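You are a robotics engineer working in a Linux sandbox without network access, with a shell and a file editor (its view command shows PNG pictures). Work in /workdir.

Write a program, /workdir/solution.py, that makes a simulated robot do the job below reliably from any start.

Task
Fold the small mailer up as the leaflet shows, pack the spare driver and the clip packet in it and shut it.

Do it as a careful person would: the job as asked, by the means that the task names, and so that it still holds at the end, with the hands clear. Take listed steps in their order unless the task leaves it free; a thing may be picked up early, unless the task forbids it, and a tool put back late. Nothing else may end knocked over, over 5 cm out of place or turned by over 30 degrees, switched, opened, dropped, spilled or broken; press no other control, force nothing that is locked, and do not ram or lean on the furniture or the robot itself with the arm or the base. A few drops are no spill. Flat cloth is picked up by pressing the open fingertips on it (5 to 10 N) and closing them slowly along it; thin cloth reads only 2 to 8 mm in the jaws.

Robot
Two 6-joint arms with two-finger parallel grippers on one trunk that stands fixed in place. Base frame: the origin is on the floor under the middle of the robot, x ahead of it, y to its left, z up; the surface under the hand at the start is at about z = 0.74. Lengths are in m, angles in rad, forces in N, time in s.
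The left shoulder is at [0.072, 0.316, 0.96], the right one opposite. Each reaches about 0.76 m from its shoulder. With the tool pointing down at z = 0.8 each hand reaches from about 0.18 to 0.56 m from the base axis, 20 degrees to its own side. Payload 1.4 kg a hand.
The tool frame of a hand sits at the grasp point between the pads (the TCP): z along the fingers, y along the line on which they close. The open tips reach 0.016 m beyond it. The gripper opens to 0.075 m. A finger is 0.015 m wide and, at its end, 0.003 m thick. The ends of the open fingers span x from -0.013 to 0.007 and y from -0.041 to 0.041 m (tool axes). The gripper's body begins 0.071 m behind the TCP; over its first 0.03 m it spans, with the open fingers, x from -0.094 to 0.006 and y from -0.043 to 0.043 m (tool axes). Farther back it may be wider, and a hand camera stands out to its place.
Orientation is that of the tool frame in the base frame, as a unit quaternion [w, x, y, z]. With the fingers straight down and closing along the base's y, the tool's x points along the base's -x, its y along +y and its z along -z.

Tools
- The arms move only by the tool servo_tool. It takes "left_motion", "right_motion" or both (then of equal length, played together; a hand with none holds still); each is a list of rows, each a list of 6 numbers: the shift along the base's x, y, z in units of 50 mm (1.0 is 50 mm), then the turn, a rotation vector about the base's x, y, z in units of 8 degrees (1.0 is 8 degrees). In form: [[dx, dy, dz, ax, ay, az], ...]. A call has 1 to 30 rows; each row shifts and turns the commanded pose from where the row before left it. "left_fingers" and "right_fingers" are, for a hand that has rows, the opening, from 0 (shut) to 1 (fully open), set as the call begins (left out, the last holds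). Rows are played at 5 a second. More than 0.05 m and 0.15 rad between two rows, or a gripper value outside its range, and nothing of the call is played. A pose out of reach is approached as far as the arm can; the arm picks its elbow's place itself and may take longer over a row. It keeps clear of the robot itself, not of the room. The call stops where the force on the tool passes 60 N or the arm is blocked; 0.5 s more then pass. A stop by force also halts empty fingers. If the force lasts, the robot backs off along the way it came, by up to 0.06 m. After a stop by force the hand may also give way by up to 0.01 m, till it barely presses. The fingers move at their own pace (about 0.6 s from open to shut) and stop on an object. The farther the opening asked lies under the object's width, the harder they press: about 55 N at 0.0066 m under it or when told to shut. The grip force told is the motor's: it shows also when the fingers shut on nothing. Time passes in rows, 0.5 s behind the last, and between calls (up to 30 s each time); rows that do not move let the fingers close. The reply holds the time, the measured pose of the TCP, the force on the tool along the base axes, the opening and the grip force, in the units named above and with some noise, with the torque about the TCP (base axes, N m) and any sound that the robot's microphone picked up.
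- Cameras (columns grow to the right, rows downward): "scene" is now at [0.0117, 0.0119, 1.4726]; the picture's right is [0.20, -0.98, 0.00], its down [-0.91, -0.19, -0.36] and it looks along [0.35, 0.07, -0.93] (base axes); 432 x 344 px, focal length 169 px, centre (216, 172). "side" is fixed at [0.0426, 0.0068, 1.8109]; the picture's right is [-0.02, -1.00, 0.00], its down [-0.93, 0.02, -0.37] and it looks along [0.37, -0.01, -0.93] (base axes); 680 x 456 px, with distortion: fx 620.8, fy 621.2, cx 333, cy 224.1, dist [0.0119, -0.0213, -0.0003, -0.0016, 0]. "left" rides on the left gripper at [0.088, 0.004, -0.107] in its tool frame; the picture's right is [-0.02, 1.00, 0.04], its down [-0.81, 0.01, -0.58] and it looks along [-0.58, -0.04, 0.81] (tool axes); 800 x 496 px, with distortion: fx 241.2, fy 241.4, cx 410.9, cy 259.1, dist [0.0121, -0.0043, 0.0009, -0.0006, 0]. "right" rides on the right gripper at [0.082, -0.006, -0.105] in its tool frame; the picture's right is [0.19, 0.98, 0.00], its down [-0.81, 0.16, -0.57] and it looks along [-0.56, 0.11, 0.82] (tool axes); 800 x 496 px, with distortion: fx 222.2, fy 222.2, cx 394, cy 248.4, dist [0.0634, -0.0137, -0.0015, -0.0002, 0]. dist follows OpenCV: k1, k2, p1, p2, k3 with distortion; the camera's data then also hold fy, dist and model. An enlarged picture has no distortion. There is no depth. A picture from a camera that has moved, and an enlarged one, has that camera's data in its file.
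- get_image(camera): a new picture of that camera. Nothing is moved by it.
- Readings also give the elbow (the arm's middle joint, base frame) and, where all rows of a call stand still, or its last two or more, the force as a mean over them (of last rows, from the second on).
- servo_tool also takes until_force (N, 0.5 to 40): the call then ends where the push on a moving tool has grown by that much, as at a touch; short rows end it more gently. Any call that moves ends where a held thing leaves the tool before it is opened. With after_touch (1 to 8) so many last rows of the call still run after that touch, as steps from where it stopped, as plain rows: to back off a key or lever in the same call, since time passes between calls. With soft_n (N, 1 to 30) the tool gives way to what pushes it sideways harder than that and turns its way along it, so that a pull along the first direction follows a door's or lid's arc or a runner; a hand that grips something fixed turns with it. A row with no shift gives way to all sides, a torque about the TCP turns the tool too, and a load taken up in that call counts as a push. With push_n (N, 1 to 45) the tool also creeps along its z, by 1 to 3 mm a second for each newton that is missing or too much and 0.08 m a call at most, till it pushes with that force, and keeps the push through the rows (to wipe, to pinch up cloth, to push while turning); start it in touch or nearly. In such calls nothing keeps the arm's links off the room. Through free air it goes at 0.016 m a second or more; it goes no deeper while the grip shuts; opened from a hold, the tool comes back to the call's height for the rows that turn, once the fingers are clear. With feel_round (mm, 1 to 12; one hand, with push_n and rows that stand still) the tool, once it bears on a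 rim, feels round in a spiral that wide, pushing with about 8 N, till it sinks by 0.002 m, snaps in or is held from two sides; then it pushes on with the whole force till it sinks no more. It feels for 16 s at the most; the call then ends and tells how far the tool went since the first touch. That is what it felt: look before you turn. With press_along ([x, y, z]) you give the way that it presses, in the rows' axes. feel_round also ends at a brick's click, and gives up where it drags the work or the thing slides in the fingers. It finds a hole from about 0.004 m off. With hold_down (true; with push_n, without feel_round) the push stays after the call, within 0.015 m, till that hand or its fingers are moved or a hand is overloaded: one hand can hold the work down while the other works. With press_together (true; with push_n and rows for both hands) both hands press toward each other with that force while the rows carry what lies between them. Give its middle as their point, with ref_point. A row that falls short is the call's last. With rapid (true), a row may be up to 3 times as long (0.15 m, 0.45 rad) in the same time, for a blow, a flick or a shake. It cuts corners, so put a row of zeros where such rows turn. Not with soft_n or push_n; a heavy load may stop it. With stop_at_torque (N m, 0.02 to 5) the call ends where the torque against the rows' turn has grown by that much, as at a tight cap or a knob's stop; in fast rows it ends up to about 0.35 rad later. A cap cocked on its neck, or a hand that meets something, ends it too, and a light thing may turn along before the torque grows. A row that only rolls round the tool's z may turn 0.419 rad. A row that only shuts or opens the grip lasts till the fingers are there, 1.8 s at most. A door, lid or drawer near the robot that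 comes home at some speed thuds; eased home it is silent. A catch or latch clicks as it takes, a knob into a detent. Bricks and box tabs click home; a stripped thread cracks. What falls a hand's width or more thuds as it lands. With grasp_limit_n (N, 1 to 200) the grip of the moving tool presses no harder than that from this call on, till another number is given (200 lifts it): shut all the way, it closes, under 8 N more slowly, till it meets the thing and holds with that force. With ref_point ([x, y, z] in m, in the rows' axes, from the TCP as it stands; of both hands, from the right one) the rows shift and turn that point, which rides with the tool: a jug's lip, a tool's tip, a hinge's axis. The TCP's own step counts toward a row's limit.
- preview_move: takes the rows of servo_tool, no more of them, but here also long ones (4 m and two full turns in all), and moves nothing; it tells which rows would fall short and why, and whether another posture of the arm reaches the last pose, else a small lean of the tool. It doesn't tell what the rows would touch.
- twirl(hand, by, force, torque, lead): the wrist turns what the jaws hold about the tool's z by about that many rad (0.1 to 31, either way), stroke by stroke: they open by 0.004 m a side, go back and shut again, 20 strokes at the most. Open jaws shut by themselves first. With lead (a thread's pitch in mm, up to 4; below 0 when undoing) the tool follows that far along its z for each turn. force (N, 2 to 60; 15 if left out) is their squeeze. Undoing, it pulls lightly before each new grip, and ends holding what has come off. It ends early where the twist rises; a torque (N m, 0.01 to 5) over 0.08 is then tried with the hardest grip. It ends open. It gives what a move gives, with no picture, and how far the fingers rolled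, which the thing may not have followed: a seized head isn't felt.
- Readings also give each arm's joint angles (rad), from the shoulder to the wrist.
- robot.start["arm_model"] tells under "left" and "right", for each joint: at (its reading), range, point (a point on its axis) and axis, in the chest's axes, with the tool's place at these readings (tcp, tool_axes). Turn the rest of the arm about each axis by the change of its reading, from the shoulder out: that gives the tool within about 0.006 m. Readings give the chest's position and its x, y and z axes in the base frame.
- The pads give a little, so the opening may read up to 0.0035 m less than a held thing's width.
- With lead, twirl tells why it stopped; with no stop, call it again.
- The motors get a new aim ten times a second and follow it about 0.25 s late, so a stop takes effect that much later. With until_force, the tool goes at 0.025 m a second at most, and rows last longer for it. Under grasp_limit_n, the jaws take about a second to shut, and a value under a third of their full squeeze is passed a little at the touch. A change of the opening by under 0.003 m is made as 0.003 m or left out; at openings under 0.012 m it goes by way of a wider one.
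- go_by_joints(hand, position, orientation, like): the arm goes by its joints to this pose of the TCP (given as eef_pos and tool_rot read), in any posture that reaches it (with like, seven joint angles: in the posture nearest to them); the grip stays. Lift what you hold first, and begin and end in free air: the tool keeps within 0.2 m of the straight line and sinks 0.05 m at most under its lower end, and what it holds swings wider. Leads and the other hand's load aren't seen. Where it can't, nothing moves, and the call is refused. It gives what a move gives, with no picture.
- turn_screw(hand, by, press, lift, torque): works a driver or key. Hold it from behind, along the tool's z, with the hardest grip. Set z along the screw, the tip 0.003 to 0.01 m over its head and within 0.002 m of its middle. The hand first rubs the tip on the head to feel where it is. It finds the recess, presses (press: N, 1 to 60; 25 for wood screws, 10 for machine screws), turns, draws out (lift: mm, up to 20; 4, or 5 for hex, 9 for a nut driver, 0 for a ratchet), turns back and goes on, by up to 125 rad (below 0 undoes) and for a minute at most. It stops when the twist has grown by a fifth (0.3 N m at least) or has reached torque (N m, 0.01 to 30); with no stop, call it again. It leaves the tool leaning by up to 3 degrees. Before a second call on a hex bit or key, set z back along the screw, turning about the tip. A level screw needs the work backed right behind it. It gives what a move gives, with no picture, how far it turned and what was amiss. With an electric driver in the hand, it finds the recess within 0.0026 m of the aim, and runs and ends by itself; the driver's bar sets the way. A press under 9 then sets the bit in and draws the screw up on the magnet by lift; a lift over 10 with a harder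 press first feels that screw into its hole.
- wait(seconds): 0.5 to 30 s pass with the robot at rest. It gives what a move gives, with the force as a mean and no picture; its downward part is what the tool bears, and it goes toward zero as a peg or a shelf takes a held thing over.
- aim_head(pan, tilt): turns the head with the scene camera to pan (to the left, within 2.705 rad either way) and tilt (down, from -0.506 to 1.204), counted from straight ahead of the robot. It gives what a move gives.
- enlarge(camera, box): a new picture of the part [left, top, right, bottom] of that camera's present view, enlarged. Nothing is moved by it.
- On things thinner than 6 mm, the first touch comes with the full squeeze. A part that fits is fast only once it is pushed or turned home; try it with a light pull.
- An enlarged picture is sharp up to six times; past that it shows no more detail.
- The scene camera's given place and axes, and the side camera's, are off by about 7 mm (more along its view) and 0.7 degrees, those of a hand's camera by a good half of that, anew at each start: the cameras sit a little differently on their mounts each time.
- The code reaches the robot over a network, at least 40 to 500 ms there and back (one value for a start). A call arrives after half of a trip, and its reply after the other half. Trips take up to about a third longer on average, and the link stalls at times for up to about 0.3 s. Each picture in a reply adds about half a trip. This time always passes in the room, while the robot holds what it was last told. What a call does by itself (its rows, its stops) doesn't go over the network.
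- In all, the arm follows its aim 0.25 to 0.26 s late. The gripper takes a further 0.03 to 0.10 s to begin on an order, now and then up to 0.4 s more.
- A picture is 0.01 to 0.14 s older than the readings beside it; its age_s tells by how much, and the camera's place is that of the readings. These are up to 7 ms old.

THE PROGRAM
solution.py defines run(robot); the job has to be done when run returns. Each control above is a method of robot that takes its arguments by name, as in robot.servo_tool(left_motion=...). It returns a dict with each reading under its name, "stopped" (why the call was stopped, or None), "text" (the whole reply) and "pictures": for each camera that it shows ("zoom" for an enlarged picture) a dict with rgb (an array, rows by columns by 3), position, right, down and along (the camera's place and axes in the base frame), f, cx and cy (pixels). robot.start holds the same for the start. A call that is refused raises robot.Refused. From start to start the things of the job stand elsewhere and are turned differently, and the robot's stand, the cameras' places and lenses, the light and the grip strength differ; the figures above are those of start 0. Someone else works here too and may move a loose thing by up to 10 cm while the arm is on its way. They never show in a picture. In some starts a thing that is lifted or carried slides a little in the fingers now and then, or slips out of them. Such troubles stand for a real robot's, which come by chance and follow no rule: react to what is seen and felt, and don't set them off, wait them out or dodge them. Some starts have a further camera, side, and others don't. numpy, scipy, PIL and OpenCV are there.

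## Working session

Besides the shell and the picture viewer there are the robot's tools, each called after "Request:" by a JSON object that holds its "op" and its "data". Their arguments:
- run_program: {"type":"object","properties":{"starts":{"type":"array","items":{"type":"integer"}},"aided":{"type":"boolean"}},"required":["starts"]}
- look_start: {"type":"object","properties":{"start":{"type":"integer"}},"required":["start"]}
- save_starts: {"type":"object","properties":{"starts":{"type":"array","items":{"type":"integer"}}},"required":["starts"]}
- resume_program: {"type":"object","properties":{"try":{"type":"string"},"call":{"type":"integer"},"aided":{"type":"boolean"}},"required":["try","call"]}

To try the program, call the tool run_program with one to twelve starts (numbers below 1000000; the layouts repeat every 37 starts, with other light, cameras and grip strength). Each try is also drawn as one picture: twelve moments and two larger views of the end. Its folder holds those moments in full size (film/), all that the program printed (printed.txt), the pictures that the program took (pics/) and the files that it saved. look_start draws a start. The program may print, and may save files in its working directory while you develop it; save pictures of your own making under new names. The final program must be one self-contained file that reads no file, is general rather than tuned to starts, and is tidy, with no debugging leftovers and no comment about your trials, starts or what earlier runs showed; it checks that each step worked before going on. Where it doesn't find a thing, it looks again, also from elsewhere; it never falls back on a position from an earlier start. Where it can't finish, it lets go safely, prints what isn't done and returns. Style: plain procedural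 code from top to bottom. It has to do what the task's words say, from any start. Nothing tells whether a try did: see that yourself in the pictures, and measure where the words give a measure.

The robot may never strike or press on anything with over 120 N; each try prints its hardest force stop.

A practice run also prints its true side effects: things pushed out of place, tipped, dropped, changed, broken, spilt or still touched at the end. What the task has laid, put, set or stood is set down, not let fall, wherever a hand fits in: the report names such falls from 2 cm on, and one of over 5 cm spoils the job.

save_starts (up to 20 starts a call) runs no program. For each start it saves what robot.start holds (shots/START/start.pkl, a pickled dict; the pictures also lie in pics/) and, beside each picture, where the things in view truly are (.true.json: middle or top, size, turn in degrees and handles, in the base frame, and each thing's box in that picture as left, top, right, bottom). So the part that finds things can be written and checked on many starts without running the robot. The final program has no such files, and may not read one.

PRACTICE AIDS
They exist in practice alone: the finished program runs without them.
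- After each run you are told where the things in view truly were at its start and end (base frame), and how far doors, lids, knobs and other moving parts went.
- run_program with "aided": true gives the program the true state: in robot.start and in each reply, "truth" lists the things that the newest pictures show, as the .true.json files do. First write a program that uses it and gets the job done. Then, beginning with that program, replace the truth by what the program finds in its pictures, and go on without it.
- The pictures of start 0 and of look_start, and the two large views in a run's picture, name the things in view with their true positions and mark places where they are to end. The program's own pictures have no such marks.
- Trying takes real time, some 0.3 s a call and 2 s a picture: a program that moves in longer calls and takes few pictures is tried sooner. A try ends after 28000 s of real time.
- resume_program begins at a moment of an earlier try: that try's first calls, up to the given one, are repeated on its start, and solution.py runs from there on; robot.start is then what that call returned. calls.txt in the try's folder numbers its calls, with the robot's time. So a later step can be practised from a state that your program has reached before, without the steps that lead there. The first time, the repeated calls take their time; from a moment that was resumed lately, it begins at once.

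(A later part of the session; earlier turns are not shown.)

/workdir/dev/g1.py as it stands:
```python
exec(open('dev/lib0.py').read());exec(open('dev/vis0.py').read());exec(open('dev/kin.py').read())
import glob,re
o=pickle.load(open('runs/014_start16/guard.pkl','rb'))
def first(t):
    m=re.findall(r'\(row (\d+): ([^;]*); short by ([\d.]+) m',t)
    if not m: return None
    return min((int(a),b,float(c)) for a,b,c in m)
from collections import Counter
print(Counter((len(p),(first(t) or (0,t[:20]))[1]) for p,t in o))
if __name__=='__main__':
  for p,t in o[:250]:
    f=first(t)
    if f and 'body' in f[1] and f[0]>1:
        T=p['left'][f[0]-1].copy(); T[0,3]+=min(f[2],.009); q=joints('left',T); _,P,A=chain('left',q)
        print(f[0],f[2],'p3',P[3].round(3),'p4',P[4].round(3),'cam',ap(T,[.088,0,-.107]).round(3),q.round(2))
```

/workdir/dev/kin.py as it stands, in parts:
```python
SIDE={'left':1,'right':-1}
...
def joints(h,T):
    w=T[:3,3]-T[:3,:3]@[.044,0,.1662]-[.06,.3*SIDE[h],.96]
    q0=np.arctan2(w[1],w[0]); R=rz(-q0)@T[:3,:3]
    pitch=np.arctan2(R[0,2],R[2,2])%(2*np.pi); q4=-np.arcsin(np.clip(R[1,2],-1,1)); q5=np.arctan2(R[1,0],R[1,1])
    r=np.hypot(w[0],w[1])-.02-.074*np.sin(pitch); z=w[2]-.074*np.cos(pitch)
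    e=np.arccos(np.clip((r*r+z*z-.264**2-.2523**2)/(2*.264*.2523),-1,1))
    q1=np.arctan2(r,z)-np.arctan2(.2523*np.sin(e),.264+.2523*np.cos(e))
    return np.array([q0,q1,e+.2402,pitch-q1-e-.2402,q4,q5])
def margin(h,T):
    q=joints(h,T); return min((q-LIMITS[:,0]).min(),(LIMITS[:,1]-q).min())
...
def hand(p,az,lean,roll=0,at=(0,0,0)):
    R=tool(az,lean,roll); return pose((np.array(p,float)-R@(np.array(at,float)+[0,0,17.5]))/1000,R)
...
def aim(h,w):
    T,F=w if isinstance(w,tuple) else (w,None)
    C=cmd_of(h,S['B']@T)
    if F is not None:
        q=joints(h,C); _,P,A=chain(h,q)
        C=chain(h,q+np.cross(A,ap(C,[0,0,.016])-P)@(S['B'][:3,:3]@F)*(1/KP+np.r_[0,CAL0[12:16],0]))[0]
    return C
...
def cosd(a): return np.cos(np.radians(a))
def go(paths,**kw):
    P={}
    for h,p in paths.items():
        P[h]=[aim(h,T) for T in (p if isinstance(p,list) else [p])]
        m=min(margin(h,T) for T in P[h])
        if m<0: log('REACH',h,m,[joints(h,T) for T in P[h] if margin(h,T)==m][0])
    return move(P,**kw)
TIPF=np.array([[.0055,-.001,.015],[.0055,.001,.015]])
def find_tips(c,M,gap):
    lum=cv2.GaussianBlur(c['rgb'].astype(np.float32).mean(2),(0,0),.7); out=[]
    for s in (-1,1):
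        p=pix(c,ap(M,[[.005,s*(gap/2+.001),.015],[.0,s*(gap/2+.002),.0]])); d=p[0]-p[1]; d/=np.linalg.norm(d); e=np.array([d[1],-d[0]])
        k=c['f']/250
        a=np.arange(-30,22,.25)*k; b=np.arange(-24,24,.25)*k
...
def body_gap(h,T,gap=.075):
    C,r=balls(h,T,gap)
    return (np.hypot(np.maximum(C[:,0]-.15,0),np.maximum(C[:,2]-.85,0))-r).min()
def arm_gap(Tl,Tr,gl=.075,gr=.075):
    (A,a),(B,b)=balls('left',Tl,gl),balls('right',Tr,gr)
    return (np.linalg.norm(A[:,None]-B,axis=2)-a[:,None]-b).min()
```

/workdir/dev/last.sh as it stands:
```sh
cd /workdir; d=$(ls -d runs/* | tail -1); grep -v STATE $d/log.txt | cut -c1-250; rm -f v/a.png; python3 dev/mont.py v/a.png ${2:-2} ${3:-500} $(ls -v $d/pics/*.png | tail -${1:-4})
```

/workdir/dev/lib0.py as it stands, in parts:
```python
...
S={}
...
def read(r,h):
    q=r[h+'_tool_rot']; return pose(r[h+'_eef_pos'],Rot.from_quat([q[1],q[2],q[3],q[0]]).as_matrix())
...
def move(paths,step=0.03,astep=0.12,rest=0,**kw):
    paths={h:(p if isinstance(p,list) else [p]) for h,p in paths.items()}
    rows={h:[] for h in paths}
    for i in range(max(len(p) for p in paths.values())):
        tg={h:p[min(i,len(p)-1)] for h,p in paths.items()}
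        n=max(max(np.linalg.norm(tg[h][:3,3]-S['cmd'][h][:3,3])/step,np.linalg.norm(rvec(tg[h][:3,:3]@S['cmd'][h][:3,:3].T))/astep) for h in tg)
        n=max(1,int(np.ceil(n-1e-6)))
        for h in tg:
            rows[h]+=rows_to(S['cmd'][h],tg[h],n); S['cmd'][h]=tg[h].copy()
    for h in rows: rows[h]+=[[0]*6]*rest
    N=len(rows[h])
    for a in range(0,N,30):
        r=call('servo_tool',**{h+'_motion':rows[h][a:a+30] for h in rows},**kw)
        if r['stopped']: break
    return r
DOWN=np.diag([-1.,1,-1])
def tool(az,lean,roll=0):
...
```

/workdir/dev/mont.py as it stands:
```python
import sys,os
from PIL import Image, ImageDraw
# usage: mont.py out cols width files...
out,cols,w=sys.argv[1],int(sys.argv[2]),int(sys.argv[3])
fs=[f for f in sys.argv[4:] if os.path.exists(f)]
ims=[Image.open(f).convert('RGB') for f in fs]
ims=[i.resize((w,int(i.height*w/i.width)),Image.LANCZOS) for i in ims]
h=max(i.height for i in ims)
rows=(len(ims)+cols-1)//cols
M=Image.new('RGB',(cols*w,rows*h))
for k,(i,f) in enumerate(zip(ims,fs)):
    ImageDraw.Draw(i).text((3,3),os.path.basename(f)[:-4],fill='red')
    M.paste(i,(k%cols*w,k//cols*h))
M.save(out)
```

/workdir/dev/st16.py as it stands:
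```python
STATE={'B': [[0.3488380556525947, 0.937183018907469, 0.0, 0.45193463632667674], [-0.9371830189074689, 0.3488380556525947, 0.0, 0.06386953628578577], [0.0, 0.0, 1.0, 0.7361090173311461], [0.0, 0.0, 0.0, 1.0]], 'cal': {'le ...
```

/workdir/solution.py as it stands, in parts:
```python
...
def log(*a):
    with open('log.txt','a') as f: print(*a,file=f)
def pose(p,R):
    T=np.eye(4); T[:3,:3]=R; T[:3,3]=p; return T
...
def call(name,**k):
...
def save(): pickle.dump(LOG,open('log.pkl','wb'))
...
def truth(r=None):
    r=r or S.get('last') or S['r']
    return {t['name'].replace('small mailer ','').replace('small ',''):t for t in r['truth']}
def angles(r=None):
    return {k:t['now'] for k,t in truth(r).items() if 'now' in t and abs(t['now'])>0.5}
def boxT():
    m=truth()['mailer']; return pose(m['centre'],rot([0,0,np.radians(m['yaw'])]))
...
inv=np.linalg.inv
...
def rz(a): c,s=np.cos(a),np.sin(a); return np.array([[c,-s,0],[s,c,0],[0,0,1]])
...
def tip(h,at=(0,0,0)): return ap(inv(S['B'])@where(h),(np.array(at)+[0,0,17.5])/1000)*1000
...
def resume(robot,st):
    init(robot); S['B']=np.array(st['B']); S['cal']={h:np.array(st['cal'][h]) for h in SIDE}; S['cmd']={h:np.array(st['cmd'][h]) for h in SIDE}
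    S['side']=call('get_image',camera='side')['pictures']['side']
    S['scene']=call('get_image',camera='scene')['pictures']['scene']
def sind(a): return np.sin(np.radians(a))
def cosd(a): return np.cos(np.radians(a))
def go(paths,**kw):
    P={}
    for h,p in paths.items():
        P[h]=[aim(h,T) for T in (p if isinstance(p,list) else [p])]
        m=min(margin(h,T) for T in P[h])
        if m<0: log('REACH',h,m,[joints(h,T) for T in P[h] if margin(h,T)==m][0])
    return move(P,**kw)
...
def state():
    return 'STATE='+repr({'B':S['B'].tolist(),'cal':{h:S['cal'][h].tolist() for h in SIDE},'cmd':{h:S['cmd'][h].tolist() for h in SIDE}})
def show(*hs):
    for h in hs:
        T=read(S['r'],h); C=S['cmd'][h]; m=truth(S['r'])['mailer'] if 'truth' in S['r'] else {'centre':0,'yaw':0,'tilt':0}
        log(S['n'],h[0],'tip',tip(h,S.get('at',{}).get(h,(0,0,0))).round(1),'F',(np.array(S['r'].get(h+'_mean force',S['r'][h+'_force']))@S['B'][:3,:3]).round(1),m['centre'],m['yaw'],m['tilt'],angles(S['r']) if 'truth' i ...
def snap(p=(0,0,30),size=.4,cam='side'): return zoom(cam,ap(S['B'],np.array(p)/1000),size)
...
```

```bash
cd /workdir && cat > dev/g2.py <<'E'
__name__='x';exec(open('dev/g1.py').read())
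print(Counter(t[:10] for p,t in o[250:]))
print([first(t)[0] for p,t in o[250:] if first(t)])
k=0
for p,t in o[250:310]:
    f=first(t)
    print(t[:5],f and f[0],[round(1000*arm_gap(p['left'][i],p['right'][i])) for i in (0,5,10,15,20,25,29)], f and [round(1000*arm_gap(p['left'][a],p['right'][b])) for a,b in ((f[0]-1,f[0]-1),(f[0]-1,0),(f[0]-1,29))])
E
python3 dev/g2.py | sed 's/np.int64//g'
```

```text
Counter({(2, 'every row is in reac'): 373, (1, "the arm would meet the robot's body"): 198, (2, 'the arm would meet the other arm'): 114, (1, 'every row is in reac'): 51, (2, "the arm would meet the robot's body"): 13, (1, 'the arm would meet the other arm'): 1})
Counter({'every row ': 373, 'left hand ': 91, 'right hand': 36})
[4, 17, 11, 20, 1, 3, 1, 2, 14, 1, 14, 1, 11, 29, 8, 20, 1, 1, 22, 20, 1, 7, 21, 19, 8, 1, 1, 9, 16, 18, 1, 23, 1, 15, 1, 6, 14, 29, 10, 23, 1, 16, 1, 17, 27, 22, 30, 14, 16, 15, 25, 23, 26, 26, 21, 11, 26, 8, 12, 16, 21, 22, 6, 1, 5, 1, 22, 15, 3, 26, 9, 3, 12, 12, 30, 30, 10, 12, 1, 13, 10, 22, 1, 1, 20, 1, 10, 1, 8, 23, 30, 23, 9, 13, 9, 20, 1, 1, 19, 1, 17, 6, 1, 6, 30, 28, 16, 18, 16, 1, 23, 7, 10, 11, 13, 1, 17, 22, 1, 1, 1, 1, 1, 26, 17, 1, 1]
every None [64, 27, -4, -17, -23, -24, -22] None
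left  4 [50, 12, -20, -33, -50, -36, -18] [26, 38, -33]
left  17 [97, 57, 18, -19, -33, -54, -53] [-21, 33, -37]
left  11 [28, 1, -18, -20, -28, -42, -42] [-18, 1, -30]
every None [98, 57, 18, -17, -24, -18, -16] None
every None [60, 29, 6, -16, -18, -2, 0] None
right 20 [98, 62, 24, -5, -18, -26, -34] [-11, 28, -28]
every None [114, 84, 55, 15, -15, -24, -25] None
every None [31, -8, -22, -30, -31, -38, -29] None
every None [56, 15, -17, -31, -29, -34, -28] None
every None [60, 21, -16, -20, -15, -20, -24] None
right 1 [38, 7, -23, -43, -68, -38, -41] [38, 38, -30]
every None [70, 32, 1, -27, -53, -29, -24] None
every None [111, 70, 31, -2, -23, -18, -34] None
every None [141, 102, 64, 31, 5, -24, -36] None
every None [76, 35, -2, -12, -20, -12, -14] None
left  3 [59, 25, -10, -37, -26, -31, -32] [46, 52, -35]
left  1 [39, 6, -20, -43, -66, -55, -51] [39, 39, -40]
every None [25, -9, -20, -27, -27, -16, -29] None
every None [93, 51, 9, -30, -33, -34, -38] None
right 2 [52, 16, -20, -39, -34, -29, -24] [45, 48, -39]
left  14 [81, 41, 5, -18, -37, -46, -52] [-6, 30, -31]
every None [82, 42, 9, -18, -18, -17, -21] None
every None [125, 83, 41, 0, -19, -30, -33] None
every None [112, 70, 29, -11, -19, -34, -30] None
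every None [67, 26, -13, -33, -38, -31, -33] None
every None [89, 48, 7, -18, -27, -47, -49] None
every None [72, 31, -5, -28, -47, -54, -45] None
every None [40, -2, -23, -16, -27, -48, -46] None
every None [104, 63, 24, -9, -24, -30, -39] None
every None [91, 51, 13, -9, -20, -23, -24] None
left  1 [11, -14, -23, -55, -50, -41, -43] [11, 11, -56]
every None [116, 80, 46, 11, -19, -27, -24] None
every None [53, 14, -10, -14, -30, -29, -45] None
every None [86, 45, 5, -15, -21, -23, -23] None
every None [39, 0, -18, -21, -32, -52, -41] None
every None [95, 58, 24, -7, -21, -26, -21] None
every None [145, 106, 70, 39, 19, -10, -22] None
every None [115, 82, 49, 10, -18, -15, -18] None
every None [72, 36, 13, 12, -8, -21, -33] None
every None [43, 7, -17, -14, -40, -36, -40] None
every None [121, 83, 46, 12, -16, -28, -53] None
every None [87, 46, 7, -22, -41, -50, -47] None
left  14 [100, 58, 17, -16, -27, -61, -48] [-5, 46, -32]
every None [120, 80, 39, -1, -21, -31, -33] None
every None [81, 44, 8, -20, -29, -18, -30] None
every None [101, 62, 28, 2, -6, -38, -32] None
every None [82, 42, 5, -17, -34, -60, -41] None
every None [120, 79, 40, 8, -17, -33, -28] None
every None [110, 78, 44, 11, -15, -26, -30] None
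every None [91, 53, 17, -12, -19, -25, -28] None
every None [103, 61, 21, -12, -17, -21, -25] None
left  1 [162, 121, 80, 40, 6, -13, -27] [162, 162, 44]
every None [111, 78, 54, 35, -5, -20, -22] None
every None [98, 56, 17, -11, -19, -21, -26] None
left  11 [50, 10, -19, -21, -26, -18, -14] [-19, 10, -23]
left  29 [76, 38, 0, -29, -28, -23, -20] [-23, -24, -22]
every None [105, 69, 41, 17, -16, -20, -22] None
every None [80, 39, 2, -12, -16, -23, -33] None
every None [105, 64, 25, -13, -22, -21, -38] None
```

```bash
cd /workdir
cat > /tmp/t.py <<'E'
exec(open('dev/lib0.py').read());exec(open('dev/vis0.py').read());exec(open('dev/kin.py').read());exec(open('dev/st16.py').read())
S['B']=np.array(STATE['B']); S['cal']={h:np.array(STATE['cal'][h]) for h in SIDE}
R=aim('right',hand([45,15,2],185,25,0,(6,0,0)))
for az in (50,65,80):
 for lean in (35,45,55):
    T=aim('left',hand([-72,-125,-10],az,lean,90));U=aim('left',hand([-72,-15,35],az,lean,90)); print(az,lean,margin('left',T).round(2),body_gap('left',T,0),arm_gap(U,R,0,0))
E
python3 /tmp/t.py
```

```text
50 35 0.5 0.02146638283052707 0.044481756894819466
50 45 0.41 -0.008756148236670223 0.061926741076181485
50 55 0.32 -0.02967937137899629 0.0714992406781769
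65 35 0.66 0.026021041566951363 0.03122906392117901
65 45 0.59 -0.0050042037011354505 0.04798320211042385
65 55 0.55 -0.026907854263835934 0.061522346180021115
80 35 0.84 0.03741897877515471 0.013813215372987159
80 45 0.73 0.007686949864730085 0.0302489320946717
80 55 0.55 -0.013630490490516262 0.04648024543461102
```

```bash
cd /workdir && cat > dev/e6.py <<'E'
def run(robot):
    resume(robot,STATE)
    H=lambda z:hand([50,15,z],185,25,0,(6,0,0))
    f=lambda y,z,l=33: hand([-72,y,z],70,l,90)
    go({'right':H(60),'left':f(-125,50)},right_fingers=0,left_fingers=0)
    go({'right':[H(4),H(2)]+[(H(2),[0,0,-F]) for F in (5,10,15,20)]},rest=2,step=.015); show('right')
    go({'left':[f(-120,-16),f(-102,-16)]},rest=2,step=.01); show('left')
    def arc(a,r=48): return f(-51.5-r*cosd(a)-4*sind(a),r*sind(a)-4*cosd(a),33+np.clip(a,0,60)/4)
    S['a']=-15
    for a in (-10,-5,0,5,10,20,30,20,10,0,-10,30,45,60,45,30,15,0,60,75,90,105,90,75,60,45,30,15,105,120,135,120,105,90,75,60,45,30):
        go({'left':[arc(b) for b in np.linspace(S['a'],a,1+int(abs(a-S['a'])/5))[1:]]},step=.008,rest=2); S['a']=a; log(a,tip('left').round(1),(np.array(S['r']['left_mean force'])@S['B'][:3,:3]).round(1),angles(),truth()['mailer']['yaw'],truth()['mailer']['tilt'])
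    call('wait',seconds=5); show('left')
    call('wait',seconds=30); show('left')
    call('wait',seconds=30); show('left')
    call('get_image',camera='left'); call('get_image',camera='right'); snap(cam='scene')
    call('wait',seconds=.5)
    log(S['n'],state())
    save()
E
cat dev/{lib0,vis0,kin,st16,e6}.py > solution.py
```

```text
(no output)
```

Request:
{"op": "resume_program", "data": {"try": "011_start16", "call": 34, "aided": true}}

```text
start 16: the program ran to its end; ended at 232 s after 50 calls; force stops 0; side effects: spares is still touched; picture: runs/015_start16/film.png
truly, at the start (base frame, m): small mailer middle [0.461, 0.066, 0.735], turned -69.0 degrees; spare driver middle [0.463, -0.136, 0.742], turned -58.0 degrees; small mailer inside top [0.464, 0.067, 0.736], turned -69.0 degrees; clip packet middle [0.419, 0.393, 0.741], turned 6.0 degrees; small mailer left front ear middle [0.349, 0.139, 0.735], turned to -0.0 degrees (shut 90.0, open 0.0); small mailer left wall top middle [0.408, 0.206, 0.735], turned to -0.0 degrees (shut 90.0, open 0.0); small mailer left inner wall middle [0.397, 0.236, 0.735], turned to -0.0 degrees (shut 90.0, open 0.0); small mailer left outer wall middle [0.419, 0.176, 0.735], turned to -0.0 degrees (shut 90.0, open 0.0); small mailer front wall middle [0.386, 0.038, 0.735], turned to 0.0 degrees (shut 90.0, open 0.0); small mailer left back ear middle [0.497, 0.194, 0.735], turned to 0.0 degrees (shut 90.0, open 0.0); small mailer back wall middle [0.536, 0.095, 0.735], turned to -0.0 degrees (shut 90.0, open 0.0); small mailer right front ear middle [0.425, -0.062, 0.735], turned to -0.0 degrees (shut 90.0, open 0.0); small mailer left lid wing middle [0.576, 0.214, 0.735], turned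 to 0.0 degrees (shut 90.0, open 0.0); small mailer right outer wall middle [0.502, -0.044, 0.735], turned to -0.0 degrees (shut 90.0, open 0.0); small mailer lid middle [0.61, 0.122, 0.735], turned to -0.0 degrees (shut 90.0, open 0.0); small mailer right wall top middle [0.514, -0.074, 0.735], turned to -0.0 degrees (shut 90.0, open 0.0)
truly, at the end (base frame, m): small mailer middle [0.463, 0.068, 0.735], turned -71.0 degrees; spare driver middle [0.462, -0.136, 0.742], turned -58.0 degrees; small mailer inside top [0.466, 0.069, 0.736], turned -71.0 degrees; clip packet middle [0.419, 0.393, 0.741], turned 6.0 degrees; small mailer left front ear middle [0.353, 0.144, 0.735], turned to 0.0 degrees (shut 90.0, open 0.0); small mailer right outer wall middle [0.501, -0.043, 0.735], turned to 0.0 degrees (shut 90.0, open 0.0); small mailer right back ear middle [0.572, -0.008, 0.735], turned to 0.0 degrees (shut 90.0, open 0.0); small mailer front wall middle [0.387, 0.042, 0.735], turned to 0.0 degrees (shut 90.0, open 0.0); small mailer back wall middle [0.539, 0.094, 0.735], turned to 0.0 degrees (shut 90.0, open 0.0); small mailer right wall top middle [0.511, -0.074, 0.735], turned to -0.0 degrees (shut 90.0, open 0.0); small mailer right front ear middle [0.423, -0.06, 0.735], turned to 0.0 degrees (shut 90.0, open 0.0); small mailer left outer wall middle [0.424, 0.179, 0.735], turned to 0.0 degrees (shut 90.0, open 0.0); small mailer right inner wall middle [0.521, -0.104, 0.735], turned to -0.0 degrees (shut 90.0, open 0.0); small mailer left wall top middle [0.414, 0.209, 0.735], turned to -0.0 degrees (shut 90.0, open 0.0); small mailer right lid wing middle [0.645, 0.027, 0.735], turned to 0.0 degrees (shut 90.0, open 0.0); small mailer lid middle [0.613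, 0.119, 0.735], turned to -0.0 degrees (shut 90.0, open 0.0)
truly, parts that move: small mailer left front ear turns from 90 (shut) to 0 (open) degrees: -0 at the start, -0 to -0 on the way, 0 at the end; small mailer left wall top turns from 90 (shut) to 0 (open) degrees: -0 at the start, -0 to -0 on the way, -0 at the end; small mailer left inner wall turns from 90 (shut) to 0 (open) degrees: -0 at the start, -0 to -0 on the way, -0 at the end; small mailer left outer wall turns from 90 (shut) to 0 (open) degrees: -0 at the start, -0 to -0 on the way, 0 at the end; small mailer front wall turns from 90 (shut) to 0 (open) degrees: 0 at the start, 0 to 11.9 on the way, 0 at the end; small mailer left back ear turns from 90 (shut) to 0 (open) degrees: 0 at the start, 0 to 0 on the way, 0 at the end; small mailer back wall turns from 90 (shut) to 0 (open) degrees: -0 at the start, -0 to -0 on the way, 0 at the end; small mailer right front ear turns from 90 (shut) to 0 (open) degrees: -0 at the start, -0 to -0 on the way, 0 at the end
```

```bash
cd /workdir && bash dev/last.sh 3 3 500
```

```text
4 r tip [49.3 11.1 -2.5] F [-0.9 -0.5 19.8] [0.461, 0.066, 0.735] -69.0 0 {}
5 l tip [ -72.6 -104.8  -15.8] F [-1.3 -1.2  1. ] [0.461, 0.066, 0.735] -69.0 0 {}
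-10 [ -72.8 -104.5  -16. ] [ 0.1 -1.6 -1.9] {} -69.0 0
-5 [ -73.2 -104.7  -13.2] [ 0.4 -1.1 -2. ] {'front wall': 2.8} -69.0 0
0 [ -73.2 -104.8   -9.7] [ 1.  -1.4 -3.1] {'front wall': 5.5} -69.0 0
5 [ -72.8 -105.7   -7. ] [ 1.6 -0.1 -3.1] {'front wall': 6.5} -69.0 0
10 [ -73.5 -106.7   -3.6] [ 1.7 -0.4 -3. ] {'front wall': 7.2} -69.0 0
20 [ -73.7 -107.4    2.3] [ 0.7 -0.5 -3.3] {'front wall': 9.7} -69.0 0
30 [ -74.7 -106.6    6.6] [ 2.3 -1.  -4.7] {'front wall': 11.9} -69.0 0
20 [ -74.9 -107.6    4.7] [-1.5 -1.8 -0.5] {'front wall': 10.0} -69.0 0
10 [ -75.  -108.1   -0.9] [-1.3 -2.  -0.2] {'front wall': 4.4} -69.0 0
0 [ -74.2 -108.    -6.8] [-2.1 -2.3  1.2] {} -70.0 0
-10 [ -73.  -104.8  -14.1] [-1.8 -2.2  1.5] {} -70.0 0
30 [ -74.5 -106.1    7. ] [ 0.5 -0.2 -4. ] {'front wall': 11.9} -70.0 0
45 [-73.2 -93.   25.8] [ 0.7 -0.2 -0.9] {} -71.0 0
60 [-70.9 -81.7  37.5] [ 1.  -1.   0.1] {} -71.0 0
45 [-73.4 -89.3  30.5] [-0.4  0.   0.2] {} -71.0 0
30 [-72.8 -96.   21.5] [-1.2 -0.2  0.5] {} -71.0 0
15 [ -72.1 -100.6    9.3] [-1.2 -0.4  1.1] {} -71.0 0
0 [ -72.7 -100.6    1.1] [-2.1 -3.1  4.5] {} -71.0 0
60 [-71.6 -81.   38.1] [ 1.1 -0.4 -0.6] {} -71.0 0
75 [-73.6 -69.7  43.7] [ 0.7 -0.5 -1.1] {} -71.0 0
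90 [-73.6 -57.8  45.8] [-0.5 -0.4 -0.1] {} -71.0 0
105 [-72.5 -45.1  47.3] [-1.  -0.4  1. ] {} -71.0 0
90 [-71.4 -56.1  46.1] [ 0.7  0.8 -0.7] {} -71.0 0
75 [-70.3 -67.7  45.1] [-0.5  0.4  0.3] {} -71.0 0
60 [-70.3 -78.6  39.9] [-0.4  0.4  0.7] {} -71.0 0
45 [-71.9 -88.3  31.8] [-1.4  0.2  1.1] {} -71.0 0
30 [-71.4 -95.6  21.9] [-0.2  0.   1. ] {} -71.0 0
15 [-72.4 -99.5   9.7] [-1.3 -0.1  0.5] {} -71.0 0
105 [-72.  -44.1  48.8] [ 0.  -0.8  0. ] {} -71.0 0
120 [-72.4 -32.4  44. ] [-0.9 -0.5  1.2] {} -71.0 0
135 [-71.9 -22.   37.7] [-0.8 -1.   1. ] {} -71.0 0
120 [-71.7 -30.5  41. ] [ 0.8  0.9 -1.3] {} -71.0 0
105 [-71.7 -44.3  45. ] [ 1.   0.8 -1.6] {} -71.0 0
90 [-71.  -56.3  46.2] [-0.4  0.1 -0. ] {} -71.0 0
75 [-71.  -67.7  44.5] [0.8 0.5 0.1] {} -71.0 0
60 [-72.2 -79.1  39.7] [0.8 0.6 0.2] {} -71.0 0
45 [-72.2 -89.3  32. ] [-0.4  0.1  0.6] {} -71.0 0
30 [-71.7 -96.2  21.3] [-1.2 -0.1  0.8] {} -71.0 0
44 l tip [-71.7 -96.2  21.3] F [-0.8 -0.   0.5] [0.463, 0.068, 0.735] -71.0 0 {}
45 l tip [-71.7 -96.2  21.3] F [-0.6 -0.   0.5] [0.463, 0.068, 0.735] -71.0 0 {}
46 l tip [-71.7 -96.2  21.3] F [-0.7 -0.1  0.5] [0.463, 0.068, 0.735] -71.0 0 {}
```

```bash
cd /workdir && cat > dev/e6.py <<'E'
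def run(robot):
    resume(robot,STATE)
    H=lambda z:hand([35,15,z],185,28,0,(6,0,0))
    f=lambda y,z,l=33,d=0: hand([-72,y,z],75,l,90,(0,0,-d))
    go({'right':H(60),'left':f(-125,50)},right_fingers=0,left_fingers=0)
    go({'right':[H(4),H(2)]+[(H(2),[0,0,-F]) for F in (5,10,15,20,25)]},rest=2,step=.015); show('right')
    go({'left':[f(-120,-19),f(-100,-19)]},rest=2,step=.01); show('left')
    def arc(a,k):
        l=33+np.clip(a,0,60)/3; F=k*2.5*np.array([0,sind(a),cosd(a)])
        if a<45: return f(-51.5-58*cosd(a)-4*sind(a),58*sind(a)-4*cosd(a),l,18),F+k*2*np.array([0,cosd(a),-sind(a)])*(1-a/45)
        return f(-51.5-40*cosd(a)-4*sind(a),40*sind(a)-4*cosd(a),l),F
    S['a']=-5
    for a in (0,5,10,20,30,45,60,45,30,20,45,60,75,90,105,90,75,60,45,30,105,120,135,120,105,90,75,60,45,30):
        go({'left':[arc(b,1. if a>S['a'] else .3) for b in np.linspace(S['a'],a,1+int(abs(a-S['a'])/5))[1:]]},step=.008,rest=2); S['a']=a; log(a,tip('left').round(1),(np.array(S['r']['left_mean force'])@S['B'][:3,:3]).round(1),angles(),truth()['mailer']['yaw'],truth()['mailer']['tilt'])
    call('wait',seconds=5); show('left')
    call('wait',seconds=30); show('left')
    call('wait',seconds=30); show('left')
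    call('get_image',camera='left'); call('get_image',camera='right'); snap(cam='scene')
    call('wait',seconds=.5)
    log(S['n'],state())
    save()
E
cat dev/{lib0,vis0,kin,st16,e6}.py > solution.py
```

```text
(no output)
```

Request:
{"op": "resume_program", "data": {"try": "011_start16", "call": 34, "aided": true}}

```text
start 16: the program ran to its end; ended at 216 s after 42 calls; force stops 0; side effects: spares is still touched; picture: runs/016_start16/film.png
truly, at the start (base frame, m): small mailer middle [0.461, 0.066, 0.735], turned -69.0 degrees; spare driver middle [0.463, -0.136, 0.742], turned -58.0 degrees; small mailer inside top [0.464, 0.067, 0.736], turned -69.0 degrees; clip packet middle [0.419, 0.393, 0.741], turned 6.0 degrees; small mailer left front ear middle [0.349, 0.139, 0.735], turned to -0.0 degrees (shut 90.0, open 0.0); small mailer left wall top middle [0.408, 0.206, 0.735], turned to -0.0 degrees (shut 90.0, open 0.0); small mailer left inner wall middle [0.397, 0.236, 0.735], turned to -0.0 degrees (shut 90.0, open 0.0); small mailer left outer wall middle [0.419, 0.176, 0.735], turned to -0.0 degrees (shut 90.0, open 0.0); small mailer front wall middle [0.386, 0.038, 0.735], turned to 0.0 degrees (shut 90.0, open 0.0); small mailer left back ear middle [0.497, 0.194, 0.735], turned to 0.0 degrees (shut 90.0, open 0.0); small mailer back wall middle [0.536, 0.095, 0.735], turned to -0.0 degrees (shut 90.0, open 0.0); small mailer right front ear middle [0.425, -0.062, 0.735], turned to -0.0 degrees (shut 90.0, open 0.0); small mailer left lid wing middle [0.576, 0.214, 0.735], turned to 0.0 degrees (shut 90.0, open 0.0); small mailer right outer wall middle [0.502, -0.044, 0.735], turned to -0.0 degrees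 (shut 90.0, open 0.0); small mailer lid middle [0.61, 0.122, 0.735], turned to -0.0 degrees (shut 90.0, open 0.0); small mailer right wall top middle [0.514, -0.074, 0.735], turned to -0.0 degrees (shut 90.0, open 0.0)
truly, at the end (base frame, m): small mailer middle [0.466, 0.07, 0.735], turned -73.0 degrees; spare driver middle [0.459, -0.137, 0.742], turned -61.0 degrees; small mailer inside top [0.47, 0.071, 0.736], turned -73.0 degrees; clip packet middle [0.419, 0.393, 0.741], turned 6.0 degrees; small mailer left front ear middle [0.369, 0.153, 0.756], turned to -0.0 degrees (shut 90.0, open 0.0); small mailer front wall middle [0.399, 0.05, 0.757], turned to 49.9 degrees (shut 90.0, open 0.0); small mailer right outer wall middle [0.499, -0.043, 0.735], turned to 0.0 degrees (shut 90.0, open 0.0); small mailer back wall middle [0.543, 0.093, 0.735], turned to 0.0 degrees (shut 90.0, open 0.0); small mailer right back ear middle [0.572, -0.011, 0.735], turned to 0.0 degrees (shut 90.0, open 0.0); small mailer right front ear middle [0.43, -0.053, 0.756], turned to -0.0 degrees (shut 90.0, open 0.0); small mailer right wall top middle [0.509, -0.074, 0.735], turned to -0.0 degrees (shut 90.0, open 0.0); small mailer left outer wall middle [0.432, 0.182, 0.735], turned to 0.0 degrees (shut 90.0, open 0.0); small mailer right inner wall middle [0.518, -0.104, 0.735], turned to -0.0 degrees (shut 90.0, open 0.0); small mailer left wall top middle [0.423, 0.213, 0.735], turned to -0.0 degrees (shut 90.0, open 0.0); small mailer lid middle [0.619, 0.115, 0.735], turned to -0.0 degrees (shut 90.0, open 0.0); small mailer right lid wing middle [0.647, 0.021, 0.735], turned to 0.0 degrees (shut 90.0, open 0.0)
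truly, parts that move: small mailer left front ear turns from 90 (shut) to 0 (open) degrees: -0 at the start, -0 to -0 on the way, -0 at the end; small mailer left wall top turns from 90 (shut) to 0 (open) degrees: -0 at the start, -0 to -0 on the way, -0 at the end; small mailer left inner wall turns from 90 (shut) to 0 (open) degrees: -0 at the start, -0 to -0 on the way, -0 at the end; small mailer left outer wall turns from 90 (shut) to 0 (open) degrees: -0 at the start, -0 to -0 on the way, 0 at the end; small mailer front wall turns from 90 (shut) to 0 (open) degrees: 0 at the start, 0 to 96.9 on the way, 49.9 at the end; small mailer left back ear turns from 90 (shut) to 0 (open) degrees: 0 at the start, 0 to 0 on the way, 0 at the end; small mailer back wall turns from 90 (shut) to 0 (open) degrees: -0 at the start, -0 to -0 on the way, 0 at the end; small mailer right front ear turns from 90 (shut) to 0 (open) degrees: -0 at the start, -0 to -0 on the way, -0 at the end
```

```bash
cd /workdir && bash dev/last.sh 3 3 500
```

```text
4 r tip [33.7  7.  -5.2] F [-1.2 -0.7 24.4] [0.461, 0.066, 0.735] -69.0 0 {}
5 l tip [ -73.3 -103.4  -18. ] F [-0.8 -1.4  1.2] [0.461, 0.066, 0.735] -69.0 0 {}
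0 [ -74.2 -102.4  -16.5] [-1.9 -3.9  0.2] {'front wall': 1.0} -69.0 0
5 [ -74.1 -102.   -14.3] [ 0.5 -3.1 -1.5] {'front wall': 2.9} -69.0 0
10 [ -73.8 -101.6  -10.9] [ 0.6 -3.  -2.4] {'front wall': 6.2} -69.0 0
20 [-73.8 -99.7  -3.4] [ 1.1 -1.7 -4.9] {'front wall': 13.4} -69.0 0
30 [-73.5 -96.5   5.9] [ 1.  -2.1 -4.9] {'front wall': 22.2} -69.0 0
45 [-74.1 -88.7  17.9] [ 0.9 -3.4 -3.3] {'front wall': 34.9} -70.0 0
60 [-73.9 -79.   28.9] [ 0.2 -1.7 -2.5] {'front wall': 48.0} -70.0 0
45 [-73.5 -87.1  20.5] [-0.6 -0.8 -2.7] {'front wall': 38.1} -70.0 0
30 [-73.4 -93.5  12.7] [-2.1 -1.1  0.6] {'front wall': 29.3} -70.0 0
20 [-69.8 -95.8   5.5] [-0.  -1.2  0.2] {'front wall': 23.7} -70.0 0
45 [-69.8 -83.7  24.8] [ 1.2 -0.7 -3.6] {'front wall': 43.3} -70.0 0
60 [-70.1 -79.   29.4] [ 0.7 -1.7 -1.4] {'front wall': 48.6} -70.0 0
75 [-71.8 -74.6  30.1] [ 0.7 -4.9 -1.8] {'front wall': 50.9} -70.0 0
90 [-74.3 -65.6  30.6] [-0.9 -5.6 -0.2] {'front wall': 57.0} -72.0 0
105 [-77.2 -56.3  29.3] [-0.1 -5.2 -0.5] {'front wall': 62.6} -73.0 0
90 [-76.8 -63.   26.8] [ 0.4 -0.6 -3.6] {'front wall': 52.7} -73.0 0
75 [-76.8 -70.   29.3] [ 0.3 -0.3 -1.2] {'front wall': 48.6} -73.0 0
60 [-76.1 -76.5  31. ] [-1.  -0.  -0.3] {'front wall': 44.7} -73.0 0
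45 [-76.5 -82.8  25.4] [-1.1  0.  -0.9] {'front wall': 36.7} -73.0 0
30 [-68.5 -89.9  17.6] [-1.3 -0.3  1.3] {'front wall': 32.1} -73.0 0
105 [-71.2 -52.4  37.3] [ 0.4 -4.7  0.6] {'front wall': 73.6} -73.0 0
120 [-73.8 -44.3  30. ] [-1.1 -5.2  1.2] {'front wall': 83.1} -73.0 0
135 [-75.  -37.1  23. ] [-2.1 -6.1  2.8] {'front wall': 96.9} -73.0 0
120 [-75.3 -44.8  23.3] [ 0.9 -2.2 -3.7] {'front wall': 79.3} -73.0 0
105 [-76.3 -51.2  28.4] [ 0.8 -0.5 -3.2] {'front wall': 70.9} -73.0 0
90 [-76.2 -58.6  33.2] [ 0.1  0.2 -2.3] {'front wall': 64.4} -73.0 0
75 [-75.6 -66.   35.4] [-0.5  0.2 -0.8] {'front wall': 57.7} -73.0 0
60 [-73.2 -74.5  36.2] [0.  0.  0.9] {'front wall': 50.5} -73.0 0
45 [-74.2 -81.5  28. ] [-0.3  0.2 -0.8] {'front wall': 49.9} -73.0 0
30 [-68.9 -89.4  15.8] [ 0.  -0.1 -0.2] {'front wall': 49.9} -73.0 0
36 l tip [-69.  -89.5  15.8] F [ 0.  -0.2 -0. ] [0.466, 0.07, 0.735] -73.0 0 {'front wall': 49.9}
37 l tip [-68.9 -89.4  15.8] F [ 0.1 -0.2 -0.1] [0.466, 0.07, 0.735] -73.0 0 {'front wall': 49.9}
38 l tip [-68.9 -89.4  15.8] F [ 0.1 -0.1 -0. ] [0.466, 0.07, 0.735] -73.0 0 {'front wall': 49.9}
```

```bash
cd /workdir
cat > dev/st.sh <<'E'
cd /workdir; d=$(ls -d runs/$1* | tail -1); grep STATE $d/log.txt | tail -1 | sed 's/^.*STATE=/STATE=/' > dev/st.py; echo $d; tail -1 $d/calls.txt | cut -c1-100
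E
bash dev/st.sh 016; cat > dev/e8.py <<'E'
def retruth():
    S['B']=boxT()@S['dB']
def run(robot):
    resume(robot,STATE)
    S['dB']=inv(pose([0.461, 0.066, 0.735],rz(np.radians(-69))))@S['B']
    call('wait',seconds=.5); retruth()
    H=lambda z:hand([5,42,z],215,28,0,(6,0,0))
    f=lambda y,z,l=33,d=0: hand([-20,y,z],75,l,90,(0,0,-d))
    go({'right':[hand([35,15,20],185,28,0,(6,0,0)),H(20)],'left':[hand([-72,-98,15],75,40,90),f(-98,15,40)]})
    go({'right':[H(4),H(2)]+[(H(2),[0,0,-F]) for F in (5,10,15,20,25)]},rest=2,step=.015); show('right')
    def arc(a,k,r=42):
        l=np.interp(a,[60,150],[48,10]); F=k*4*np.array([0,sind(a),cosd(a)])
        return f(-51.5-r*cosd(a)-4*sind(a),r*sind(a)-4*cosd(a),l),F
    S['a']=30
    for a in (90,45,110,50,130,60,150,60,170,65,185,65):
        go({'left':[arc(b,1. if a>S['a'] else 0) for b in np.linspace(S['a'],a,1+int(abs(a-S['a'])/8))[1:]]},step=.012,rest=2); S['a']=a; log(a,tip('left').round(1),(np.array(S['r']['left_mean force'])@S['B'][:3,:3]).round(1),angles(),truth()['mailer']['yaw'],truth()['mailer']['tilt'],arm_gap(S['cmd']['left'],S['cmd']['right'],0,0))
    call('wait',seconds=5); show('left')
    call('get_image',camera='left'); call('get_image',camera='right'); snap(cam='scene')
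    call('wait',seconds=.5)
    log(S['n'],state())
    save()
E
cat dev/{lib0,vis0,kin,st,e8}.py > solution.py
```

```text
runs/016_start16
76 215.8 s wait
```

Request:
{"op": "resume_program", "data": {"try": "016_start16", "call": 76, "aided": true}}

```text
start 16: the program crashed; ended at 236 s after 8 calls; force stops 0; side effects: spares is still touched; spares front is still touched; picture: runs/017_start16/film.png
truly, at the start (base frame, m): small mailer middle [0.461, 0.066, 0.735], turned -69.0 degrees; spare driver middle [0.463, -0.136, 0.742], turned -58.0 degrees; small mailer inside top [0.464, 0.067, 0.736], turned -69.0 degrees; clip packet middle [0.419, 0.393, 0.741], turned 6.0 degrees; small mailer left front ear middle [0.349, 0.139, 0.735], turned to -0.0 degrees (shut 90.0, open 0.0); small mailer left wall top middle [0.408, 0.206, 0.735], turned to -0.0 degrees (shut 90.0, open 0.0); small mailer left inner wall middle [0.397, 0.236, 0.735], turned to -0.0 degrees (shut 90.0, open 0.0); small mailer left outer wall middle [0.419, 0.176, 0.735], turned to -0.0 degrees (shut 90.0, open 0.0); small mailer front wall middle [0.386, 0.038, 0.735], turned to 0.0 degrees (shut 90.0, open 0.0); small mailer left back ear middle [0.497, 0.194, 0.735], turned to 0.0 degrees (shut 90.0, open 0.0); small mailer back wall middle [0.536, 0.095, 0.735], turned to -0.0 degrees (shut 90.0, open 0.0); small mailer right front ear middle [0.425, -0.062, 0.735], turned to -0.0 degrees (shut 90.0, open 0.0); small mailer left lid wing middle [0.576, 0.214, 0.735], turned to 0.0 degrees (shut 90.0, open 0.0); small mailer right outer wall middle [0.502, -0.044, 0.735], turned to -0.0 degrees (shut 90.0, open 0.0); small mailer lid middle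 [0.61, 0.122, 0.735], turned to -0.0 degrees (shut 90.0, open 0.0); small mailer right wall top middle [0.514, -0.074, 0.735], turned to -0.0 degrees (shut 90.0, open 0.0)
truly, at the end (base frame, m): small mailer middle [0.449, 0.058, 0.735], turned -71.0 degrees; spare driver middle [0.45, -0.141, 0.742], turned -68.0 degrees; small mailer inside top [0.453, 0.059, 0.736], turned -71.0 degrees; clip packet middle [0.419, 0.393, 0.741], turned 6.0 degrees; small mailer front wall middle [0.415, 0.046, 0.76], turned to 120.7 degrees (shut 90.0, open 0.0); small mailer left front ear middle [0.38, 0.148, 0.759], turned to -0.0 degrees (shut 90.0, open 0.0); small mailer right front ear middle [0.448, -0.056, 0.759], turned to -0.0 degrees (shut 90.0, open 0.0); small mailer right outer wall middle [0.487, -0.053, 0.735], turned to 0.1 degrees (shut 90.0, open 0.0); small mailer left outer wall middle [0.412, 0.169, 0.735], turned to -0.0 degrees (shut 90.0, open 0.0); small mailer back wall middle [0.526, 0.084, 0.735], turned to 0.0 degrees (shut 90.0, open 0.0); small mailer right back ear middle [0.559, -0.019, 0.735], turned to 0.0 degrees (shut 90.0, open 0.0); small mailer right wall top middle [0.497, -0.084, 0.735], turned to 0.1 degrees (shut 90.0, open 0.0); small mailer left wall top middle [0.402, 0.2, 0.735], turned to 0.0 degrees (shut 90.0, open 0.0); small mailer left inner wall middle [0.392, 0.23, 0.735], turned to 0.0 degrees (shut 90.0, open 0.0); small mailer left back ear middle [0.49, 0.185, 0.735], turned to 0.0 degrees (shut 90.0, open 0.0); small mailer right inner wall middle [0.507, -0.114, 0.735], turned to 0.1 degrees (shut 90.0, open 0.0)
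truly, parts that move: small mailer left front ear turns from 90 (shut) to 0 (open) degrees: -0 at the start, -0 to -0 on the way, -0 at the end; small mailer left wall top turns from 90 (shut) to 0 (open) degrees: -0 at the start, -0 to -0 on the way, 0 at the end; small mailer left inner wall turns from 90 (shut) to 0 (open) degrees: -0 at the start, -0 to -0 on the way, 0 at the end; small mailer left outer wall turns from 90 (shut) to 0 (open) degrees: -0 at the start, -0 to -0 on the way, -0 at the end; small mailer front wall turns from 90 (shut) to 0 (open) degrees: 0 at the start, 0 to 120.7 on the way, 120.7 at the end; small mailer left back ear turns from 90 (shut) to 0 (open) degrees: 0 at the start, 0 to 0 on the way, 0 at the end; small mailer back wall turns from 90 (shut) to 0 (open) degrees: -0 at the start, -0 to -0 on the way, 0 at the end; small mailer right front ear turns from 90 (shut) to 0 (open) degrees: -0 at the start, -0 to -0 on the way, -0 at the end
Traceback (most recent call last):
  File "solution.py", line 284, in run
    go({'left':[arc(b,1. if a>S['a'] else 0) for b in np.linspace(S['a'],a,1+int(abs(a-S['a'])/8))[1:]]},step=.012,rest=2); S['a']=a; log(a,tip('left').round(1),(np.array(S['r']['left_mean force'])@S['B'][:3,:3]).round(1),angles(),truth()['mailer']['yaw'],truth()['mailer']['tilt'],arm_gap(S['cmd']['left'],S['cmd']['right'],0,0))
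                                                                                                                                                                           ~~~~~~^^^^^^^^^^^^^^^^^^^
KeyError: 'left_mean force'
```

```bash
cd /workdir && bash dev/last.sh 3 3 500
```

```text
REACH right -0.08980000000000002 [ 0.6484  1.4673  0.2402  1.5209 -0.4711 -1.8763]
TEXT 4 right hand out of reach, approached as far as the arm can: row 8 (row 8: the arm can't take that pose from this posture; short by 0.009 m and 0.087 rad)
REACH right -0.10503385397019471 [ 0.6487  1.6907  0.3499  1.635  -0.3521 -1.7976]
5 r tip [ 45.5 -31.4 -10.4] F [-2.1  3.9 26.2] [0.449, 0.058, 0.735] -71.0 0 {'front wall': 50.1}
90 [-52.9 -58.3  40.5] [ 0.  -4.  -1.3] {'front wall': 110.3} -71.0 0 -0.018399646760199333
45 [-50.6 -85.9  27.9] [ 0.2 -0.4  0.3] {'front wall': 69.5} -71.0 0 0.021134405695011044
TEXT 8 left hand out of reach, approached as far as the arm can: row 10 (row 10: the arm would meet the other arm; short by 0.007 m and 0.052 rad)
```

```bash
cd /workdir && python3 - <<'E'
s=open('dev/kin.py').read()
a=s.index('def go(paths'); b=s.index('TIPF=')
s=s[:a]+'''def go(paths,**kw):
    P={h:[aim(h,T) for T in (p if isinstance(p,list) else [p])] for h,p in paths.items()}
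    G=S.setdefault('gap',{h:S['r'][h+'_finger_gap'] for h in SIDE})
    for h in P:
        if h+'_fingers' in kw: G[h]=kw[h+'_fingers']*.075
        m=[margin(h,T) for T in P[h]]
        if min(m)<.02: log('REACH',S['n']+1,h,np.argmin(m),round(min(m),2),joints(h,P[h][np.argmin(m)]).round(2))
        m=[body_gap(h,T,G[h]) for T in P[h]]
        if min(m)<.022: log('BODY',S['n']+1,h,np.argmin(m),round(min(m)*1000))
    m=[arm_gap(*[P[h][min(i,len(P[h])-1)] if h in P else S['cmd'][h] for h in SIDE],G['left'],G['right']) for i in range(max(map(len,P.values())))]
    if min(m)<.005: log('ARMS',S['n']+1,np.argmin(m),round(min(m)*1000))
    return move(P,**kw)
'''+s[b:]
open('dev/kin.py','w').write(s)
s=open('dev/lib0.py').read()
s=s.replace("        if r['stopped']: break\n","        if r['stopped']: break\n        if 'out of reach' in r['text']: raise SystemExit\n")
open('dev/lib0.py','w').write(s)
E
cat > dev/dry.py <<'E'
import sys,os,pickle,glob,numpy as np
os.chdir('/tmp')
g={}; exec(open('/workdir/solution.py').read(),g)
st=pickle.load(open('/workdir/shots/16/start.pkl','rb'))
from scipy.spatial.transform import Rotation as Rot
class Fake:
    Refused=Exception
    def __init__(s): s.start=dict(st); s.start.update(s.tr()); s.gap={'left':0,'right':0}
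    def tr(s):
        B=np.array(g['S'].get('B',g.get('STATE',{}).get('B',np.eye(4))))
        return {'truth':[{'name':'small mailer','centre':B[:3,3].tolist(),'yaw':np.degrees(np.arctan2(B[1,0],B[0,0])),'tilt':0}]}
    def __getattr__(s,n):
        def f(**k):
            r=dict(st); r.update(s.tr()); r['text']='clock'; r['stopped']=None; r['pictures']=dict(st['pictures'],zoom=st['pictures']['scene'])
            for h in ('left','right'):
                if h+'_fingers' in k: s.gap[h]=k[h+'_fingers']*.075
                T=g['S']['cmd'][h]; r[h+'_eef_pos']=T[:3,3]; r[h+'_tool_rot']=np.roll(Rot.from_matrix(T[:3,:3]).as_quat(),1); r[h+'_mean force']=[0,0,0]; r[h+'_finger_gap']=s.gap[h]
            return r
        return f
g['log']=lambda *a: print(*a) if str(a[0]) in('REACH','BODY','ARMS','TABLE','HIT') else None
g['DRY']=True
g['run'](Fake()); print('calls',g['S']['n'])
E
cat > dev/e8.py <<'E'
def retruth():
    S['B']=boxT()@S['dB']
def run(robot):
    resume(robot,STATE); S['gap']={'left':0,'right':0}
    S['dB']=inv(pose([0.461, 0.066, 0.735],rz(np.radians(-69))))@S['B']
    S['B']=pose([0.466, 0.07, 0.735],rz(np.radians(-73)))@S['dB']
    H=lambda z:hand([20,35,z],170,42,0,(6,0,0))
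    f=lambda y,z,l=33,az=75: hand([-30,y,z],az,l,90)
    go({'right':[hand([35,15,20],185,28,0,(6,0,0)),H(20)],'left':[hand([-72,-98,15],75,40,90),f(-98,15,40)]})
    go({'right':[H(4),H(2)]+[(H(2),[0,0,-F]) for F in (5,10,15,20,25)]},rest=2,step=.015); show('right')
    def arc(a,k,r=44):
        l=np.interp(a,[60,150],[45,20]); F=k*4*np.array([0,sind(a),cosd(a)])
        return f(-51.5-r*cosd(a)-4*sind(a),r*sind(a)-4*cosd(a),l,np.interp(a,[60,150],[75,30])),F
    S['a']=30
    for a in (100,40,120,45,140,55,160,60,180,65):
        go({'left':[arc(b,1. if a>S['a'] else 0) for b in np.linspace(S['a'],a,1+int(abs(a-S['a'])/8))[1:]]},step=.012,rest=2); S['a']=a; show('left')
    call('wait',seconds=5); show('left')
    call('get_image',camera='left'); call('get_image',camera='right'); snap(cam='scene')
    call('wait',seconds=.5)
    log(S['n'],state())
    save()
E
cat dev/{lib0,vis0,kin,st,e8}.py > solution.py; python3 dev/dry.py
```

```text
calls 19
```

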